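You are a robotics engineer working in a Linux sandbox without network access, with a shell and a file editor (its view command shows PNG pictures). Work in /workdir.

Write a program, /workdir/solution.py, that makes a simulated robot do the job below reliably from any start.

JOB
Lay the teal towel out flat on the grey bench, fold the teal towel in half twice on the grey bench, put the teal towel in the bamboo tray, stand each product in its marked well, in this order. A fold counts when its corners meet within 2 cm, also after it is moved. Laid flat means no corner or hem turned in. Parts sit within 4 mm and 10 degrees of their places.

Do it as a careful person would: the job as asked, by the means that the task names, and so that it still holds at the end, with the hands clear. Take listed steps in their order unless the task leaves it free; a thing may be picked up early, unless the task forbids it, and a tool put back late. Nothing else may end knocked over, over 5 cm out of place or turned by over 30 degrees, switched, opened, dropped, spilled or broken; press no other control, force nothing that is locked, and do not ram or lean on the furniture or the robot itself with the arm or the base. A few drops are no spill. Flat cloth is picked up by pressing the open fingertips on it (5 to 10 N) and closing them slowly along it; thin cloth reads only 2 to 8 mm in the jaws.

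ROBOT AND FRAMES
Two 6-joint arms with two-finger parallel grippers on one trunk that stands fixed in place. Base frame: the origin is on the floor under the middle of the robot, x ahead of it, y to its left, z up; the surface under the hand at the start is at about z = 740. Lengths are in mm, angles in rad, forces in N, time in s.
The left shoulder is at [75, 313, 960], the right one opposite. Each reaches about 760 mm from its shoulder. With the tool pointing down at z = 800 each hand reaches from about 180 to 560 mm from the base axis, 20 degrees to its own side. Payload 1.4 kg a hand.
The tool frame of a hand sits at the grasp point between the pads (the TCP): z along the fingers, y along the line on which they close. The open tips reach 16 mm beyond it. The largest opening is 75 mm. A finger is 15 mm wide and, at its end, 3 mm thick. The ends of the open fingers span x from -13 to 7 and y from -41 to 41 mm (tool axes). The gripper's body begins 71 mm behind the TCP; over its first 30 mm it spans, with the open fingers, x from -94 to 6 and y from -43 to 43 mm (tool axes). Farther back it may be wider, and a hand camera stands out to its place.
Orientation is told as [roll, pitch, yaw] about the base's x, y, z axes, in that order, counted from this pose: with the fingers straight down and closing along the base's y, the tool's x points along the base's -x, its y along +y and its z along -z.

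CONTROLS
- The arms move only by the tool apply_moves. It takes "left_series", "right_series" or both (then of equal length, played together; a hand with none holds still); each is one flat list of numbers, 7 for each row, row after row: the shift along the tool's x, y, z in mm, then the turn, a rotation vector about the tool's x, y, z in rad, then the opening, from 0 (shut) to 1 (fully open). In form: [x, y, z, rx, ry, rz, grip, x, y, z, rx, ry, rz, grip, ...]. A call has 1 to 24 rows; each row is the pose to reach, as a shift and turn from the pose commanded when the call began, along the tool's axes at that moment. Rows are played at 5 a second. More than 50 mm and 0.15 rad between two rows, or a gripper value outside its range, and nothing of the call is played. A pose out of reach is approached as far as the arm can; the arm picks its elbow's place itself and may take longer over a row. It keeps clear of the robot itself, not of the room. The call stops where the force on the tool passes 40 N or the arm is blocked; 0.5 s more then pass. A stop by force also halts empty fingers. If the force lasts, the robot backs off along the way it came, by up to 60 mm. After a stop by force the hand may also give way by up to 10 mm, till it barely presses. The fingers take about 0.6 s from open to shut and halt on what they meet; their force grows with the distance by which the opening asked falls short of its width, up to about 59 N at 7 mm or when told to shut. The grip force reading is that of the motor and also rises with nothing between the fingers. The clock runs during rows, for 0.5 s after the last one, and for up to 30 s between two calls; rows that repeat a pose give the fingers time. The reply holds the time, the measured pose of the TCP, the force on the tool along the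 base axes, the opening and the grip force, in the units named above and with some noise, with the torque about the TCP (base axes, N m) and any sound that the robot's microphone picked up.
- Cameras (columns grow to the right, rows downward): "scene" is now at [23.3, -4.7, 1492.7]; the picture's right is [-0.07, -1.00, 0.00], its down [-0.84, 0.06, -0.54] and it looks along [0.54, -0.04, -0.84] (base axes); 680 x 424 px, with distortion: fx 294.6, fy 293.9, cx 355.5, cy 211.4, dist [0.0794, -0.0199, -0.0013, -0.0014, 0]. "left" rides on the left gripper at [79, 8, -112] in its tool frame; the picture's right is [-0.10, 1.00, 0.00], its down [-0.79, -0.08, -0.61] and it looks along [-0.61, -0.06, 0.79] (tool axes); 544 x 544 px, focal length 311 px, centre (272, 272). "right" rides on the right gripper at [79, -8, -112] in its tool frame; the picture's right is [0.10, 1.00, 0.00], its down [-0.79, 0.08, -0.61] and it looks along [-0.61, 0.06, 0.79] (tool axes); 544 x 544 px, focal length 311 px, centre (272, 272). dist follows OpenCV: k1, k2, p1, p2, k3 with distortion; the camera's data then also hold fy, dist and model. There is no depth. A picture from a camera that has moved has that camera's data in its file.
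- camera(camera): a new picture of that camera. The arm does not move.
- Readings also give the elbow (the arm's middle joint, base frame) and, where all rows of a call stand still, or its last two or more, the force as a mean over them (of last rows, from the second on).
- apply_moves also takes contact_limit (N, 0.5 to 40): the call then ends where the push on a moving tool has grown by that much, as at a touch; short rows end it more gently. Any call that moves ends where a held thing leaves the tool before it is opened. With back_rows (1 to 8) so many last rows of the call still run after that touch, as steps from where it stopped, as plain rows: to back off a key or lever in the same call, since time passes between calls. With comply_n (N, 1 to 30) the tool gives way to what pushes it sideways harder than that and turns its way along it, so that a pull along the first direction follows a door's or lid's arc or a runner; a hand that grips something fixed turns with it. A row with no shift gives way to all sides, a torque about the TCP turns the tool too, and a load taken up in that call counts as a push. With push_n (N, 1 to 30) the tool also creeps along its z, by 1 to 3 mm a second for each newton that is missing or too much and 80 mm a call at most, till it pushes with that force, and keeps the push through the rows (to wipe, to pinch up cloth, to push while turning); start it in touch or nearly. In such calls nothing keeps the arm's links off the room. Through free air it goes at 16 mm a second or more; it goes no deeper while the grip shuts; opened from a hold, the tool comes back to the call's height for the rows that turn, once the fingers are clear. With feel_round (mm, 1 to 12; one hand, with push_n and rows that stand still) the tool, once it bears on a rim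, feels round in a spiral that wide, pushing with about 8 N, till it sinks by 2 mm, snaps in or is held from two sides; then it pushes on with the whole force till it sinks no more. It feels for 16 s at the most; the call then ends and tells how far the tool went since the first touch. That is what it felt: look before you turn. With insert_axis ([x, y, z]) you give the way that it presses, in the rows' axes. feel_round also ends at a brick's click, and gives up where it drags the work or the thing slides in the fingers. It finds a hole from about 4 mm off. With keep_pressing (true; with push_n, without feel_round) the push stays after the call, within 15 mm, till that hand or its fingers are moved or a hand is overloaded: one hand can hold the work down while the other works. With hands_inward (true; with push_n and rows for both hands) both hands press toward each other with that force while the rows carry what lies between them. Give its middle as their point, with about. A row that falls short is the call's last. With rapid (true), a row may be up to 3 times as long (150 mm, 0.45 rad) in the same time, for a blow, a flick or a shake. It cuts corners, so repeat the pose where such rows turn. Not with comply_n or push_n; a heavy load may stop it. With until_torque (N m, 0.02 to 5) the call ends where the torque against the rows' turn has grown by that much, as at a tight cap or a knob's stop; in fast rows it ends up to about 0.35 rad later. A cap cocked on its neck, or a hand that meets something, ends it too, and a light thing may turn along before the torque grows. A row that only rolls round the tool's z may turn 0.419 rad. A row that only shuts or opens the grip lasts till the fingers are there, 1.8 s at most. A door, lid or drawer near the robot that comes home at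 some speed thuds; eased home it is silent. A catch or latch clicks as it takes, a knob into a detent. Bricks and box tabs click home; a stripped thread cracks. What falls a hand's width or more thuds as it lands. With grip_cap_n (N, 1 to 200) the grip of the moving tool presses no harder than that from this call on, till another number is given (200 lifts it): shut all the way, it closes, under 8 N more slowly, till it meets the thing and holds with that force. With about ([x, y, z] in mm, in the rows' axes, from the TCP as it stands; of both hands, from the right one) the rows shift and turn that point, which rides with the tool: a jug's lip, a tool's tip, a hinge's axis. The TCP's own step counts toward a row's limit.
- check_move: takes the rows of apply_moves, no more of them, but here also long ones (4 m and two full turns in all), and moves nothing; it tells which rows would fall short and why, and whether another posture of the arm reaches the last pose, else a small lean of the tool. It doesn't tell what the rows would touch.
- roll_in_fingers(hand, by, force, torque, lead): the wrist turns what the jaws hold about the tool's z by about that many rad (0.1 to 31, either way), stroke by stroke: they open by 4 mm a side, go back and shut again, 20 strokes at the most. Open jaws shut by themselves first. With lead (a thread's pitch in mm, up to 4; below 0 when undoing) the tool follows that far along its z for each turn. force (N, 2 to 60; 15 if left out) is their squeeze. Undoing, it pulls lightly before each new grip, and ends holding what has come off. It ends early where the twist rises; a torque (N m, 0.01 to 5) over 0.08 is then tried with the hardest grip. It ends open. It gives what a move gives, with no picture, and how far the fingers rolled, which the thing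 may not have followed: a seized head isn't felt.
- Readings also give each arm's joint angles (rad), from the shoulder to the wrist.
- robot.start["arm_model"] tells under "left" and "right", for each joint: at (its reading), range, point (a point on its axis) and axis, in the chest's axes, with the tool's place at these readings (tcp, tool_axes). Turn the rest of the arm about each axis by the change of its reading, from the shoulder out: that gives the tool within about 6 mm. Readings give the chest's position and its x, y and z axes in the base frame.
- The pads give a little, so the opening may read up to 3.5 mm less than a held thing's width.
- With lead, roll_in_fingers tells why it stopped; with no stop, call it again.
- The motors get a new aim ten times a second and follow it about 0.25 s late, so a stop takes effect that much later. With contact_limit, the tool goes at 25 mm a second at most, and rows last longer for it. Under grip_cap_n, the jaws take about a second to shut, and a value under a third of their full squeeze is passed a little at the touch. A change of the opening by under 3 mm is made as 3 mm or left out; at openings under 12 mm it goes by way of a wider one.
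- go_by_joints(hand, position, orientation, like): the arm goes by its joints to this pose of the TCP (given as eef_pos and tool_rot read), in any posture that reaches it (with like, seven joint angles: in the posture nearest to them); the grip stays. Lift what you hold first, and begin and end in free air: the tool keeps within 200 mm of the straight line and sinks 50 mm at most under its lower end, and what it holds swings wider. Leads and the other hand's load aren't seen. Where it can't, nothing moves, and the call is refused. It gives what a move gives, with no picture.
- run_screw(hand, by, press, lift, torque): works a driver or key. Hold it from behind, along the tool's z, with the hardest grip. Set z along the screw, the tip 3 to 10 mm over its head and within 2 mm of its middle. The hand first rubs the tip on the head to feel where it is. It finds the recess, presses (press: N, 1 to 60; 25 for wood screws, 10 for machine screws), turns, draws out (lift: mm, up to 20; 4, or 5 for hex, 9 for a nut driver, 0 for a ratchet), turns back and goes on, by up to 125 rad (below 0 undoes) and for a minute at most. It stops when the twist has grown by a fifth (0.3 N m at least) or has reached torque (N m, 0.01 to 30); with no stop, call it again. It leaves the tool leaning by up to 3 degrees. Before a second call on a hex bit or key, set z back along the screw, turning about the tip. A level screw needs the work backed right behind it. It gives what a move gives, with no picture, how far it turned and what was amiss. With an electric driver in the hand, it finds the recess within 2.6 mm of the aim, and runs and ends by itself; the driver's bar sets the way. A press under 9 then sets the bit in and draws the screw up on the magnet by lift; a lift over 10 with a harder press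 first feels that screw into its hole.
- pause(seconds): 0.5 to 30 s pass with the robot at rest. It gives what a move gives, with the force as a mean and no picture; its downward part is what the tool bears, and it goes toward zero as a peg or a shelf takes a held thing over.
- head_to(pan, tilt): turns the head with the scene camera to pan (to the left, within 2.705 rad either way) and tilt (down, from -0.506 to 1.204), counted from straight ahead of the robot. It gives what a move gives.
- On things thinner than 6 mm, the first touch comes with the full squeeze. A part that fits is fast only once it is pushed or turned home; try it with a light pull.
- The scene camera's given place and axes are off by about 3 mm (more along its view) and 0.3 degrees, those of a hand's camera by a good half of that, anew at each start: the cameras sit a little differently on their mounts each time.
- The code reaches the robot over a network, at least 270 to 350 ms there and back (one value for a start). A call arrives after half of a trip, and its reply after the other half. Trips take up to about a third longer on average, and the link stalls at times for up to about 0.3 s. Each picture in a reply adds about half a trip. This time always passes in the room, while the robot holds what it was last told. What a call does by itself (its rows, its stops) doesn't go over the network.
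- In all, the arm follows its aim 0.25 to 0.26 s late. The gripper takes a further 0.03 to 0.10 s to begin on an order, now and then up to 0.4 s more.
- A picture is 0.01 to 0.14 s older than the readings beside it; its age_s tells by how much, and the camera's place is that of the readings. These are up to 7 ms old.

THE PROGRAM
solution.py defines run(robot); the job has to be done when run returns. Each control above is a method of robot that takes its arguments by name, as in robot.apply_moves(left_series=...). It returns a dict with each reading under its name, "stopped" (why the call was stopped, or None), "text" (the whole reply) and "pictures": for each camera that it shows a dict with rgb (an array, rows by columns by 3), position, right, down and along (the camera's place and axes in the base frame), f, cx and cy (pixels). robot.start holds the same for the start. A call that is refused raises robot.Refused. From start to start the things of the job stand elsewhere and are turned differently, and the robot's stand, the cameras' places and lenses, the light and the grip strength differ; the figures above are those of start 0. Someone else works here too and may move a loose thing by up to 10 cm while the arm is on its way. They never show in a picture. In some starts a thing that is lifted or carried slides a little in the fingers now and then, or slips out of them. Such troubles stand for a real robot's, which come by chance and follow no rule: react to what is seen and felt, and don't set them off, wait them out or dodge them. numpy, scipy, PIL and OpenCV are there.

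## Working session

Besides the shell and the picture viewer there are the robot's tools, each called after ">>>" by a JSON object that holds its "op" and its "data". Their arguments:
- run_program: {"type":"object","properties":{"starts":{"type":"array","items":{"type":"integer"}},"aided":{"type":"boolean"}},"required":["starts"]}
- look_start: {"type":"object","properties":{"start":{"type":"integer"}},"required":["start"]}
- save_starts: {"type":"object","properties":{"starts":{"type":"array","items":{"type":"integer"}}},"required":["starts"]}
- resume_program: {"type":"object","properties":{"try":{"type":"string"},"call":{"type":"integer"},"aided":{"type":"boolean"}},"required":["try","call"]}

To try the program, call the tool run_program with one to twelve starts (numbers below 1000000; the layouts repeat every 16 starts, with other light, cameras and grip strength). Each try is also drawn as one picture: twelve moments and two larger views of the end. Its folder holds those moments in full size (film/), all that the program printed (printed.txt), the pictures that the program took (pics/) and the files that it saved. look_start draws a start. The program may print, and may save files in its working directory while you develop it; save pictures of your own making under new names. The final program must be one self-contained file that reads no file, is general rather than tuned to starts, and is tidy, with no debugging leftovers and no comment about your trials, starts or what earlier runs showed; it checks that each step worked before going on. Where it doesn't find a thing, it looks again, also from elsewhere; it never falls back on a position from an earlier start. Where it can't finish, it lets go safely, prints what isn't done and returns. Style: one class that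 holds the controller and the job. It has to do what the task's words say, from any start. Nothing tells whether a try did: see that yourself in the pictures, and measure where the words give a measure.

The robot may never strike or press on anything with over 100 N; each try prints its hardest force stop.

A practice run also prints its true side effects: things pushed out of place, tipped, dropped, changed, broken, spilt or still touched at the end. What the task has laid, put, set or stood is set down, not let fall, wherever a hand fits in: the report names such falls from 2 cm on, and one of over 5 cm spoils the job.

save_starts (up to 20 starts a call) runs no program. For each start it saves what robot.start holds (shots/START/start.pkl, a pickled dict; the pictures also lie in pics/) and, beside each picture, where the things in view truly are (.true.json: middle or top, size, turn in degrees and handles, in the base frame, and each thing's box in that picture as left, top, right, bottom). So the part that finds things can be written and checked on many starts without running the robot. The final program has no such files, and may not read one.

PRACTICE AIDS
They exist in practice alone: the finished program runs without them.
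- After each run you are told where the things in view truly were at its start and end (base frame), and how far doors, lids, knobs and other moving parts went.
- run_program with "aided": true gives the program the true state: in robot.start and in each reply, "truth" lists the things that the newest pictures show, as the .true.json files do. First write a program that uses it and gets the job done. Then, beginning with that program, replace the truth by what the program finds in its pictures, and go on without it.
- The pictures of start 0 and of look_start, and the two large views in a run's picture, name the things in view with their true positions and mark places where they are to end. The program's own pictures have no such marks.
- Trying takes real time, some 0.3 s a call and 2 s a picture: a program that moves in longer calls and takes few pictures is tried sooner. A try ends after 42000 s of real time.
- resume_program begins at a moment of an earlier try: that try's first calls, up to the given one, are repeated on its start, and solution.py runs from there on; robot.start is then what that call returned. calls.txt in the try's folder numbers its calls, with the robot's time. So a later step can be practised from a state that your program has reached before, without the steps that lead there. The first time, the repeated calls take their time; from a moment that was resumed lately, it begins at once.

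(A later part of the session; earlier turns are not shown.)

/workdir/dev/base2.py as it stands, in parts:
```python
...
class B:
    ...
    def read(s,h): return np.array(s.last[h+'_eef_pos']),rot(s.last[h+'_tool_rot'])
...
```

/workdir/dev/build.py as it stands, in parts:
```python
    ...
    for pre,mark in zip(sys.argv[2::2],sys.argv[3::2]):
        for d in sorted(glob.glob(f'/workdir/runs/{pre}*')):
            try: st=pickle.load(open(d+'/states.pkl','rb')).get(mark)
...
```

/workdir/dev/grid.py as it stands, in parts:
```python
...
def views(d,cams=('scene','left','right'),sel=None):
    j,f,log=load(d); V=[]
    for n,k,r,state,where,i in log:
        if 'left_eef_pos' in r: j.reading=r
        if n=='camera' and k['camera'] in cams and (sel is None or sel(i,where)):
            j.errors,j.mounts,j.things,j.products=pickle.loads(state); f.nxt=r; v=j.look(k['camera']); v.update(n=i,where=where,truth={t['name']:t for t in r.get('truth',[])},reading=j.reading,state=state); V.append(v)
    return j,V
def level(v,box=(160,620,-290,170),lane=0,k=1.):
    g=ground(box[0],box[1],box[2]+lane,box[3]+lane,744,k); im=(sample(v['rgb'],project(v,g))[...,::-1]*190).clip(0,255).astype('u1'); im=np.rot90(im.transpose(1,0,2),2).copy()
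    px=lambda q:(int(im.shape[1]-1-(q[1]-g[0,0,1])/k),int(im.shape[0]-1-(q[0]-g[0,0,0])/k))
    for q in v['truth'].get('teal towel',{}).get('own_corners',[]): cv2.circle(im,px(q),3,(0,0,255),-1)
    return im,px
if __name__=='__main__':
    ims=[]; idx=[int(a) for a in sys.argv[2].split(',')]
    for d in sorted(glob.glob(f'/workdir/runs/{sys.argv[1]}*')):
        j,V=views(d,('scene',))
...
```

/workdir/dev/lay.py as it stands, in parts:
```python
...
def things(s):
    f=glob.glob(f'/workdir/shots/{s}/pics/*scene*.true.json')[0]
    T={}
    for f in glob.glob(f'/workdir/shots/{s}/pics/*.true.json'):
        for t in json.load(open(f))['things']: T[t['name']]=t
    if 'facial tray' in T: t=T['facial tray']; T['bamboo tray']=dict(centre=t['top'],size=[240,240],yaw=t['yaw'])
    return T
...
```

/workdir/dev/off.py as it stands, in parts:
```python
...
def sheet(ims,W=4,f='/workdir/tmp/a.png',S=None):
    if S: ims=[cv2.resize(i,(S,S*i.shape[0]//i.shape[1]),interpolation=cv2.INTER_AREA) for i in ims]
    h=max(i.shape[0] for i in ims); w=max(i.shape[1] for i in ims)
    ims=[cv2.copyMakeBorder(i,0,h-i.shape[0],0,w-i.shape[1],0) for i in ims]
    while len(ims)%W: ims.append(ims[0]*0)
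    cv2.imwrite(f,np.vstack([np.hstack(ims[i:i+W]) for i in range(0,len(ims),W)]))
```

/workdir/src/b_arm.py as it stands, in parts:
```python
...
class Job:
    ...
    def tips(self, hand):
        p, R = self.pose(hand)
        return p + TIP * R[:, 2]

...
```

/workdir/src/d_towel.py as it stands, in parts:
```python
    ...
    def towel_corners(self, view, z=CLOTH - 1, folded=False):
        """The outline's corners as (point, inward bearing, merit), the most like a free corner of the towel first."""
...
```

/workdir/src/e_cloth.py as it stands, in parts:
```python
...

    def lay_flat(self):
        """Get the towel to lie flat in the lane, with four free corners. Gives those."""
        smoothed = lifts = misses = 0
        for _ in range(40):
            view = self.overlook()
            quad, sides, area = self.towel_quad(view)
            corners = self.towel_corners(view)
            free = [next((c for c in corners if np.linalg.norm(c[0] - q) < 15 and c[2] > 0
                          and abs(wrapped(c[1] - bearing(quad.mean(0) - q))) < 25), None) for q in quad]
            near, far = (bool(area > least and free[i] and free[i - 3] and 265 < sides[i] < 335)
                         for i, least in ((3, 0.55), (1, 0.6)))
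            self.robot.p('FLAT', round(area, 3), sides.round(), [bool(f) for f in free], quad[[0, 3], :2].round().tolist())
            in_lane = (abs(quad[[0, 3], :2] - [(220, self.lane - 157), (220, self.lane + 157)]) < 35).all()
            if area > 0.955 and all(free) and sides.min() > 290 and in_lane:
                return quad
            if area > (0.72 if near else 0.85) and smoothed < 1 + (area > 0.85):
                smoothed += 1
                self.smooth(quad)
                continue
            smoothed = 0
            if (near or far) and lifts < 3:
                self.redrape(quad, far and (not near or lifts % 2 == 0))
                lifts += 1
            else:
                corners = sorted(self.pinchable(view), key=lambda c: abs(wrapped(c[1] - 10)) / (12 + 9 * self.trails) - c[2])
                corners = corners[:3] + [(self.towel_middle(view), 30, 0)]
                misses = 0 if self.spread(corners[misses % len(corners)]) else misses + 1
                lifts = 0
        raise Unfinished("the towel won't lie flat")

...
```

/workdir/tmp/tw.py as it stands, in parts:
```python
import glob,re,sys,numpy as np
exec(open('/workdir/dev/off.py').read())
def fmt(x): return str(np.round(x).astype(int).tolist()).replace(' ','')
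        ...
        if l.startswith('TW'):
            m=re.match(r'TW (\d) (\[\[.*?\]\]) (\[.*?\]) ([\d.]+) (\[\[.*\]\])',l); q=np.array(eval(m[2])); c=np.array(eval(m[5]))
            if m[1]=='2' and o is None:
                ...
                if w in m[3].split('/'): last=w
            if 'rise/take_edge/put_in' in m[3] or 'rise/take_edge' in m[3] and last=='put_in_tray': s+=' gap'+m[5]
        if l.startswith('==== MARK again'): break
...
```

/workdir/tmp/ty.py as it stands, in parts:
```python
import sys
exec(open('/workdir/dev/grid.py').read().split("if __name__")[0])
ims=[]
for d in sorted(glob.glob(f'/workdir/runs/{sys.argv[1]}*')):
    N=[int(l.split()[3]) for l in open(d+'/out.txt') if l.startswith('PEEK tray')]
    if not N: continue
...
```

View /workdir/tmp/a.png

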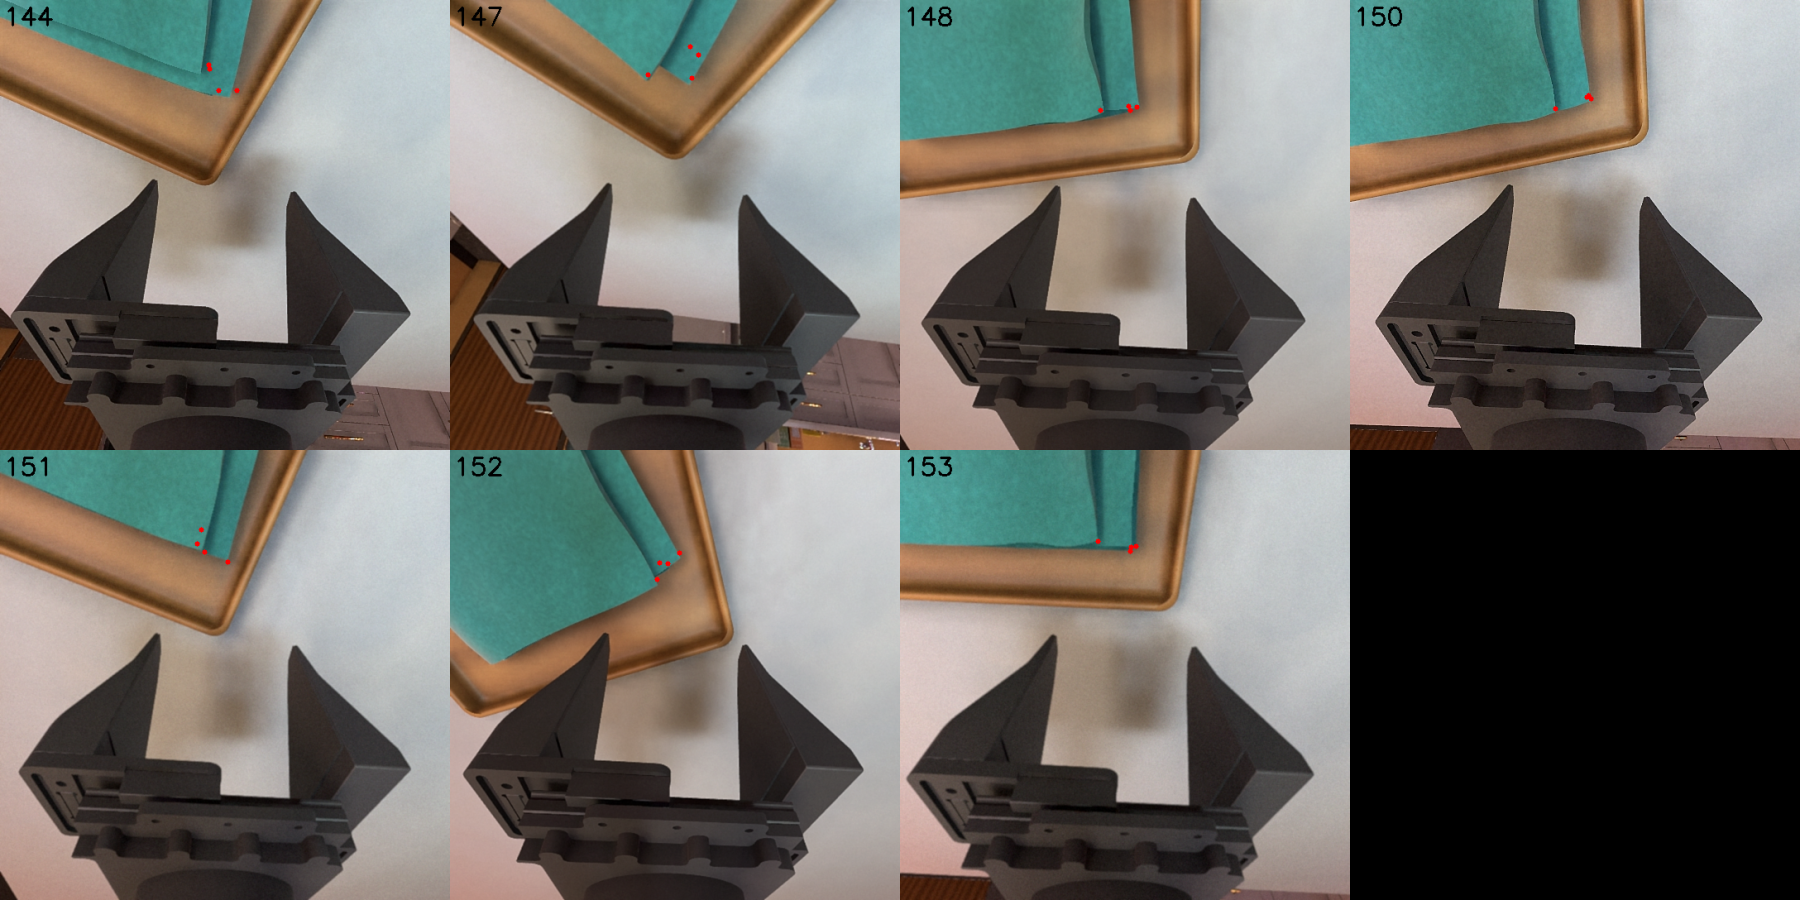

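```bash
cd /workdir; cat > tmp/f2q.py <<'E'
import glob,re,sys,numpy as np
exec(open('/workdir/dev/off.py').read())
def fmt(x): return str(np.round(x).astype(int).tolist()).replace(' ','')
for pre in sys.argv[1:]:
 for d in sorted(glob.glob(f'/workdir/runs/{pre}*')):
    s=''; o=None; st=0; tips=None
    for l in open(d+'/out.txt'):
        if l.startswith('TW'):
            m=re.match(r'TW (\d) (\[\[.*?\]\]) (\[.*?\]) ([\d.]+) (\[\[.*\]\])',l); q=np.array(eval(m[2])); c=np.array(eval(m[5]))
            if m[1]=='2' and o is None:
                r=np.argsort(c[:,1]); R=sorted(r[:2],key=lambda i:c[i,2]); Lf=sorted(r[2:],key=lambda i:c[i,2]); o=[R[0],R[1],Lf[1],Lf[0]]
            elif st>=3:
                A,B,C,D=c[o]; print(d[-3:],s,'end',fmt([(A-x)[0] for x in(B,C,D)]),'Amoved',fmt((A-A0)[:2]),'z',fmt(c[o,2]-740)); break
        m=re.match(r'(\d+) ([\d.]+) (\S+) l tips \[(.*?)\].*gap ([\d.]+)',l)
        if m: tips=np.array(m[4].split(),float); gap=m[5]; w=m[3]
        if m and o and 'pinch' in w and 'press' not in w: T0=tips
        m=re.match(r'(\d+) cam left (\S+) (\[\[.*?\]\])',l)
        if m and o:
            A,B,C,D=np.array(eval(m[3]))[o]
            if 'take_edge' in m[2]: C0,D0=C,D
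            elif 'fold' in m[2]:
                st+=1; A0=A
                if st==1: s+=f'pin C{C0[0]-T0[0]:.0f} D{D0[0]-T0[0]:.0f} gap{gap} '
                if st==3: s+=f'tips{A[0]-tips[0]:4.0f} z{tips[2]-740:.0f} '+fmt([(A-x)[0] for x in(B,C,D)])+' z'+fmt([C[2]-740,D[2]-740])
        if l.startswith('W left') and st==3 and o: s+=' seen%d'%(float(l.split('[')[1].split()[0])-A[0])
E
python3 tmp/f2q.py 068 069 070
```

```text
112 pin C16 D24 gap6.0 tips -27 z28 [4,-18,-26] z[35,29] seen-2 end [4,7,-9] Amoved [-2,3] z [3,9,14,20]
114 pin C30 D43 gap4.8 tips -16 z27 [5,-15,-32] z[37,21] seen-14 end [5,3,-14] Amoved [-1,1] z [5,11,17,31]
116 pin C19 D28 gap6.6 tips -22 z30 [5,-10,-26] z[42,28] seen-4 end [5,10,-6] Amoved [2,2] z [3,9,15,31]
117 pin C24 D33 gap4.9 tips -30 z28 [6,-25,-34] z[45,36] seen-9 end [7,7,-5] Amoved [-1,0] z [3,8,14,22]
119 pin C17 D21 gap8.0 tips -28 z37 [2,-9,-19] z[40,34] seen0 end [3,16,4] Amoved [-6,0] z [4,10,12,21]
120 pin C26 D35 gap4.6 tips -16 z28 [8,-5,-19] z[38,25] seen-4 end [8,12,-8] Amoved [0,3] z [3,10,17,30]
124 pin C5 D22 gap2.6 tips -17 z27 [6,-10,-123] z[11,41] seen-9 end [8,-11,-134] Amoved [-13,-5] z [5,20,16,40]
125 pin C40 D45 gap6.5 tips -19 z28 [1,-22,-28] z[39,33] seen-12 end [2,24,2] Amoved [2,-2] z [6,13,13,23]
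129 pin C26 D35 gap6.5 tips -16 z27 [4,-13,-32] z[36,22] seen-11 end [3,-3,-20] Amoved [-2,2] z [4,11,25,33]
130 pin C29 D38 gap4.0 tips -18 z24 [8,-18,-24] z[35,27] seen-15 end [10,0,-15] Amoved [1,0] z [6,12,17,20]
131 pin C28 D35 gap6.1 tips -16 z28 [8,-14,-23] z[42,34] seen-9 end [7,1,-15] Amoved [-1,1] z [5,12,15,23]
132 pin C22 D30 gap6.9 tips -22 z29 [9,-10,-23] z[38,29] seen-10 end [8,7,-2] Amoved [-1,2] z [3,10,24,27]
133 pin C29 D12 gap5.1 tips -15 z26 [9,-14,-14] z[33,34] seen-13 end [9,-15,-8] Amoved [0,0] z [3,14,22,19]
134 pin C22 D34 gap4.0 tips -20 z32 [9,-13,-35] z[47,26] seen-11 end [9,9,-15] Amoved [-1,2] z [3,9,15,26]
136 pin C19 D23 gap4.0 tips -29 z28 [8,-20,-29] z[38,30] seen-2 end [8,4,-12] Amoved [1,2] z [5,11,16,21]
139 pin C26 D34 gap3.9 tips -36 z34 [3,-26,-39] z[44,32] seen-7 end [3,8,-6] Amoved [0,2] z [3,9,15,23]
140 pin C19 D30 gap6.6 tips -25 z36 [5,-21,-28] z[37,32] seen-21 end [7,11,-6] Amoved [-28,-8] z [4,11,12,21]
142 pin C22 D32 gap6.6 tips -30 z30 [5,-15,-29] z[41,26] seen-5 end [5,3,-6] Amoved [-2,2] z [3,9,15,23]
144 pin C16 D27 gap6.5 tips -19 z28 [6,-9,-19] z[40,30] seen-9 end [6,14,-6] Amoved [1,3] z [3,9,11,21]
145 pin C23 D31 gap6.0 tips -17 z24 [5,-11,-18] z[35,29] end [5,-5,-18] Amoved [-8,4] z [7,13,18,21]
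146 pin C22 D28 gap4.8 tips -18 z23 [10,-14,-29] z[35,21] seen-17 end [10,2,-17] Amoved [-3,1] z [3,10,27,34]
147 pin C24 D32 gap4.3 tips -29 z27 [6,-17,-38] z[49,27] seen-1 end [6,9,-31] Amoved [-1,1] z [7,13,19,26]
148 pin C23 D31 gap6.8 tips -25 z32 [2,-6,-25] z[32,30] seen-6 end [3,7,-5] Amoved [3,8] z [3,10,18,22]
150 pin C26 D37 gap6.2 tips -26 z33 [8,-22,-29] z[42,36] seen-13 end [8,10,-3] Amoved [-2,2] z [4,9,15,21]
151 pin C11 D24 gap4.4 tips -23 z37 [2,-11,-23] z[34,27] seen-8 end [2,15,-6] Amoved [-1,1] z [3,10,15,24]
152 pin C27 D35 gap4.2 tips -22 z28 [4,-8,-16] z[40,32] seen0 end [5,11,-5] Amoved [2,2] z [3,8,14,20]
153 pin C9 D24 gap6.4 tips -27 z34 [5,-19,-25] z[36,34] seen-9 end [8,-1,-8] Amoved [0,2] z [5,10,16,21]
155 pin C4 D20 gap3.8 tips -26 z28 [7,-10,-26] z[20,23] seen-9 end [7,-11,-18] Amoved [0,2] z [6,13,19,23]
```

```bash
cd /workdir; cat > tmp/f2r.py <<'E'
import glob,re,sys,numpy as np
def fmt(x): return str(np.round(x).astype(int).tolist()).replace(' ','')
rows=[]
for pre in sys.argv[1:]:
 for d in sorted(glob.glob(f'/workdir/runs/{pre}*')):
    s=[]; o=None; pz=None
    for l in open(d+'/out.txt'):
        if l.startswith('TW'):
            m=re.match(r'TW (\d) (\[\[.*?\]\]) (\[.*?\]) ([\d.]+) (\[\[.*\]\])',l); c=np.array(eval(m[5]))
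            if m[1]=='2' and o is None:
                r=np.argsort(c[:,1]); R=sorted(r[:2],key=lambda i:c[i,2]); Lf=sorted(r[2:],key=lambda i:c[i,2]); o=[R[0],R[1],Lf[1],Lf[0]]
            elif len(s)>=3:
                A,B,C,D=c[o]; rows.append(((A-D)[0]+(A-C)[0],d[-3:],fmt([(A-x)[0] for x in(C,D)]),'pinch z %.0f'%pz,' '.join(s))); break
        m=re.match(r'(\d+) ([\d.]+) (\S+) l tips \[(.*?)\] err \[(.*?)\] \[(.*?)\] F \[(.*?)\].*gap ([\d.]+)',l)
        if m and o:
            t,e,r=(np.array(m[i].split(),float) for i in(4,5,6)); F=eval('['+m[7]+']')
            if m[3].startswith('pinch'): pz=t[2]-740
            if 'fold' in m[3].split('/') and 'take_edge' not in m[3] and 'park' not in m[3]: s.append(f'{t[2]-740:.0f}{fmt(e)}F{F[2]:.0f}')
for r in sorted(rows): print(*r[1:])
E
python3 tmp/f2r.py 068 069 070
```

```text
124 [-11,-134] pinch z 16 97[-1,4,-5]F-0 78[-1,4,-6]F-1 55[-1,0,1]F1 27[2,-1,4]F2 38[-1,-3,2]F-0 99[-2,1,-5]F-2
155 [-11,-18] pinch z 14 101[-2,-1,-2]F0 84[-1,-1,0]F-0 52[-2,0,-2]F1 28[3,-2,5]F6 34[-1,0,-2]F-1 100[0,1,-4]F-2
129 [-3,-20] pinch z 15 93[-1,-1,-3]F-1 81[-2,0,-3]F-0 51[-2,-1,-3]F-1 27[2,-2,4]F2 33[-2,0,-2]F-0 99[-2,1,-5]F-1
133 [-15,-8] pinch z 11 99[-1,-1,-3]F-0 81[-1,0,-3]F-1 50[-1,0,-4]F0 26[2,0,3]F1 33[-1,2,-2]F-1 99[-1,1,-5]F-1
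145 [-5,-18] pinch z 14 95[-1,1,-6]F-0 77[-1,0,-7]F1 48[-1,1,-6]F-1 24[5,-1,1]F3 32[1,1,-3]F-0 96[-2,3,-8]F-3
147 [9,-31] pinch z 10 96[-2,-2,-1]F-1 84[-1,-2,0]F-1 54[-2,-4,0]F-1 27[0,-6,4]F0 32[-2,2,-3]F-2 100[-2,0,-4]F-1
130 [0,-15] pinch z 8 95[-5,-1,-7]F-2 76[-5,0,-8]F-0 46[-4,2,-8]F1 24[2,-1,0]F-1 28[-4,1,-7]F-1 96[-2,2,-8]F-1
146 [2,-17] pinch z 10 95[-4,1,-7]F-0 78[-3,1,-6]F-0 46[-2,1,-8]F-0 23[4,-2,0]F1 30[-1,0,-5]F-1 97[-1,1,-7]F-2
131 [1,-15] pinch z 14 98[0,1,-4]F-0 81[-1,1,-3]F-1 50[-1,0,-4]F-2 28[2,-2,5]F2 31[-2,2,-4]F-2 100[0,2,-4]F-1
114 [3,-14] pinch z 10 100[-4,-1,-2]F1 83[-4,0,-1]F-1 53[-1,-1,-1]F-1 27[2,-3,4]F1 33[-1,2,-2]F-2 100[-1,1,-4]F-2
153 [-1,-8] pinch z 12 98[1,2,-4]F-1 79[0,3,-5]F-2 49[-1,2,-5]F-1 34[6,-6,11]F1 34[0,0,-2]F-1 100[0,1,-4]F-1
136 [4,-12] pinch z 10 102[-4,-2,-6]F1 79[-3,-2,-5]F-0 49[-1,-4,-5]F-1 28[4,-6,5]F-1 28[-1,1,-6]F-4 96[-1,1,-8]F-1
134 [9,-15] pinch z 13 90[-2,0,-6]F0 79[-1,0,-5]F-1 50[-1,-1,-4]F-2 32[7,-8,8]F2 32[0,-1,-3]F-1 100[0,-2,-4]F-1
142 [3,-6] pinch z 12 99[-2,0,-3]F-0 82[-1,0,-2]F-1 51[0,-1,-3]F-2 30[4,-3,7]F4 35[-1,-1,-1]F-1 100[0,2,-4]F-1
112 [7,-9] pinch z 13 92[-3,-1,-4]F-0 80[-3,0,-4]F-1 49[-3,0,-5]F-2 28[4,-3,5]F2 32[-2,0,-4]F-2 100[0,1,-4]F-2
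117 [7,-5] pinch z 12 99[-2,-1,-3]F-0 80[-2,0,-4]F-2 51[-1,-1,-3]F-1 28[4,-4,5]F3 33[-1,0,-3]F-2 100[-1,0,-4]F-2
139 [8,-6] pinch z 12 100[-2,1,-3]F0 82[-2,0,-2]F-1 52[0,-1,-2]F-1 34[7,-4,10]F3 36[-1,-1,0]F-0 103[0,0,-1]F-1
148 [7,-5] pinch z 15 97[-2,2,-5]F1 80[-4,0,-4]F-1 50[-3,0,-4]F-0 32[4,-4,9]F-3 33[-2,2,-2]F-2 100[-2,2,-4]F-2
116 [10,-6] pinch z 13 100[-2,-1,-2]F-0 82[-2,-2,-3]F-1 53[-4,-2,-1]F-0 30[1,-4,7]F-2 33[-2,1,-2]F-0 100[-1,0,-4]F-0
120 [12,-8] pinch z 12 101[-2,-3,-1]F-0 84[-2,-2,0]F-1 57[-2,-4,3]F0 28[-4,-7,5]F3 33[-2,2,-2]F-2 100[-1,1,-4]F-2
132 [7,-2] pinch z 13 99[0,0,-3]F-2 81[-2,-1,-3]F-1 52[0,-1,-2]F-1 29[3,-3,6]F2 34[-2,0,-2]F-2 100[-3,-1,-3]F-2
140 [11,-6] pinch z 15 99[-2,2,-3]F-1 80[0,2,-4]F-1 54[1,0,0]F1 36[8,-5,13]F3 39[-1,-3,3]F-1 101[-2,2,-3]F-0
152 [11,-5] pinch z 10 102[-1,-3,0]F-0 85[-1,-2,1]F0 56[-2,-4,2]F-1 28[-1,-5,4]F4 32[-2,1,-4]F-2 100[-1,2,-4]F-2
150 [10,-3] pinch z 14 92[-3,0,-4]F-0 81[-3,0,-3]F-1 50[-2,1,-4]F-1 33[6,-4,10]F3 33[-2,0,-1]F-2 100[-1,2,-4]F-1
144 [14,-6] pinch z 13 98[-2,0,-4]F1 80[-2,-1,-4]F-0 52[-2,1,-2]F0 28[2,-1,5]F3 32[-2,1,-3]F-3 100[-2,0,-3]F-4
151 [15,-6] pinch z 17 99[-3,1,-3]F-1 81[-3,2,-3]F-1 53[-1,2,-1]F0 37[8,-5,13]F6 36[0,-2,1]F-1 100[0,2,-4]F-1
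119 [16,4] pinch z 18 100[0,0,-2]F-1 80[0,1,-3]F-0 53[-2,1,-1]F3 37[6,-6,13]F4 38[0,-3,2]F-1 99[-2,3,-4]F-1
125 [24,2] pinch z 6 100[-2,-1,-2]F0 82[-2,0,-2]F-0 53[-2,-1,-1]F-0 28[2,-3,5]F6 33[-2,1,-2]F-3 102[-1,0,-2]F-2
```

```bash
cd /workdir; cat > tmp/seq7.py <<'E'
import sys,re
exec(open('/workdir/dev/grid.py').read().split("if __name__")[0])
ims=[]
for d in sorted(glob.glob(f'/workdir/runs/{sys.argv[1]}*')):
  N=[]; two=False; prev=None; pr=[]
  for l in open(d+'/out.txt'):
    if 'lay_down/hang_out' in l: two=True
    m=re.match(r'(\d+) cam scene (\S+)',l)
    if m and 'lay_flat' in m[2] and 'spread' not in m[2]:
        if two and int(m[1])>50: N.append(int(m[1]))
        two=False
  j,V=views(d,('scene',),lambda i,w:i in N)
  for v in V:
    j.errors,j.mounts,j.things,j.products=pickle.loads(v['state'])
    t=v['truth'].get('teal towel'); im,px=level(v,box=(160,640,-260,220),lane=j.things['bench'][1])
    for k,q in enumerate(t['own_corners'] if t else []): cv2.circle(im,px(q),6,[(0,0,255),(0,255,255),(255,0,255),(255,255,255)][k],-1)
    for c in j.towel_corners(v):
        if c[2]>0: cv2.circle(im,px(c[0]),12,(0,0,0),2); cv2.putText(im,'%d'%c[2],px(c[0]+[15,15,0]),0,.8,(0,0,200),2)
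    cv2.putText(im,f"{d[-3:]} #{v['n']}",(4,34),0,1.2,(0,0,0),2); ims.append(im)
sheet(ims,5,S=330)
E
python3 tmp/seq7.py 070
```

```text
(no output)
```

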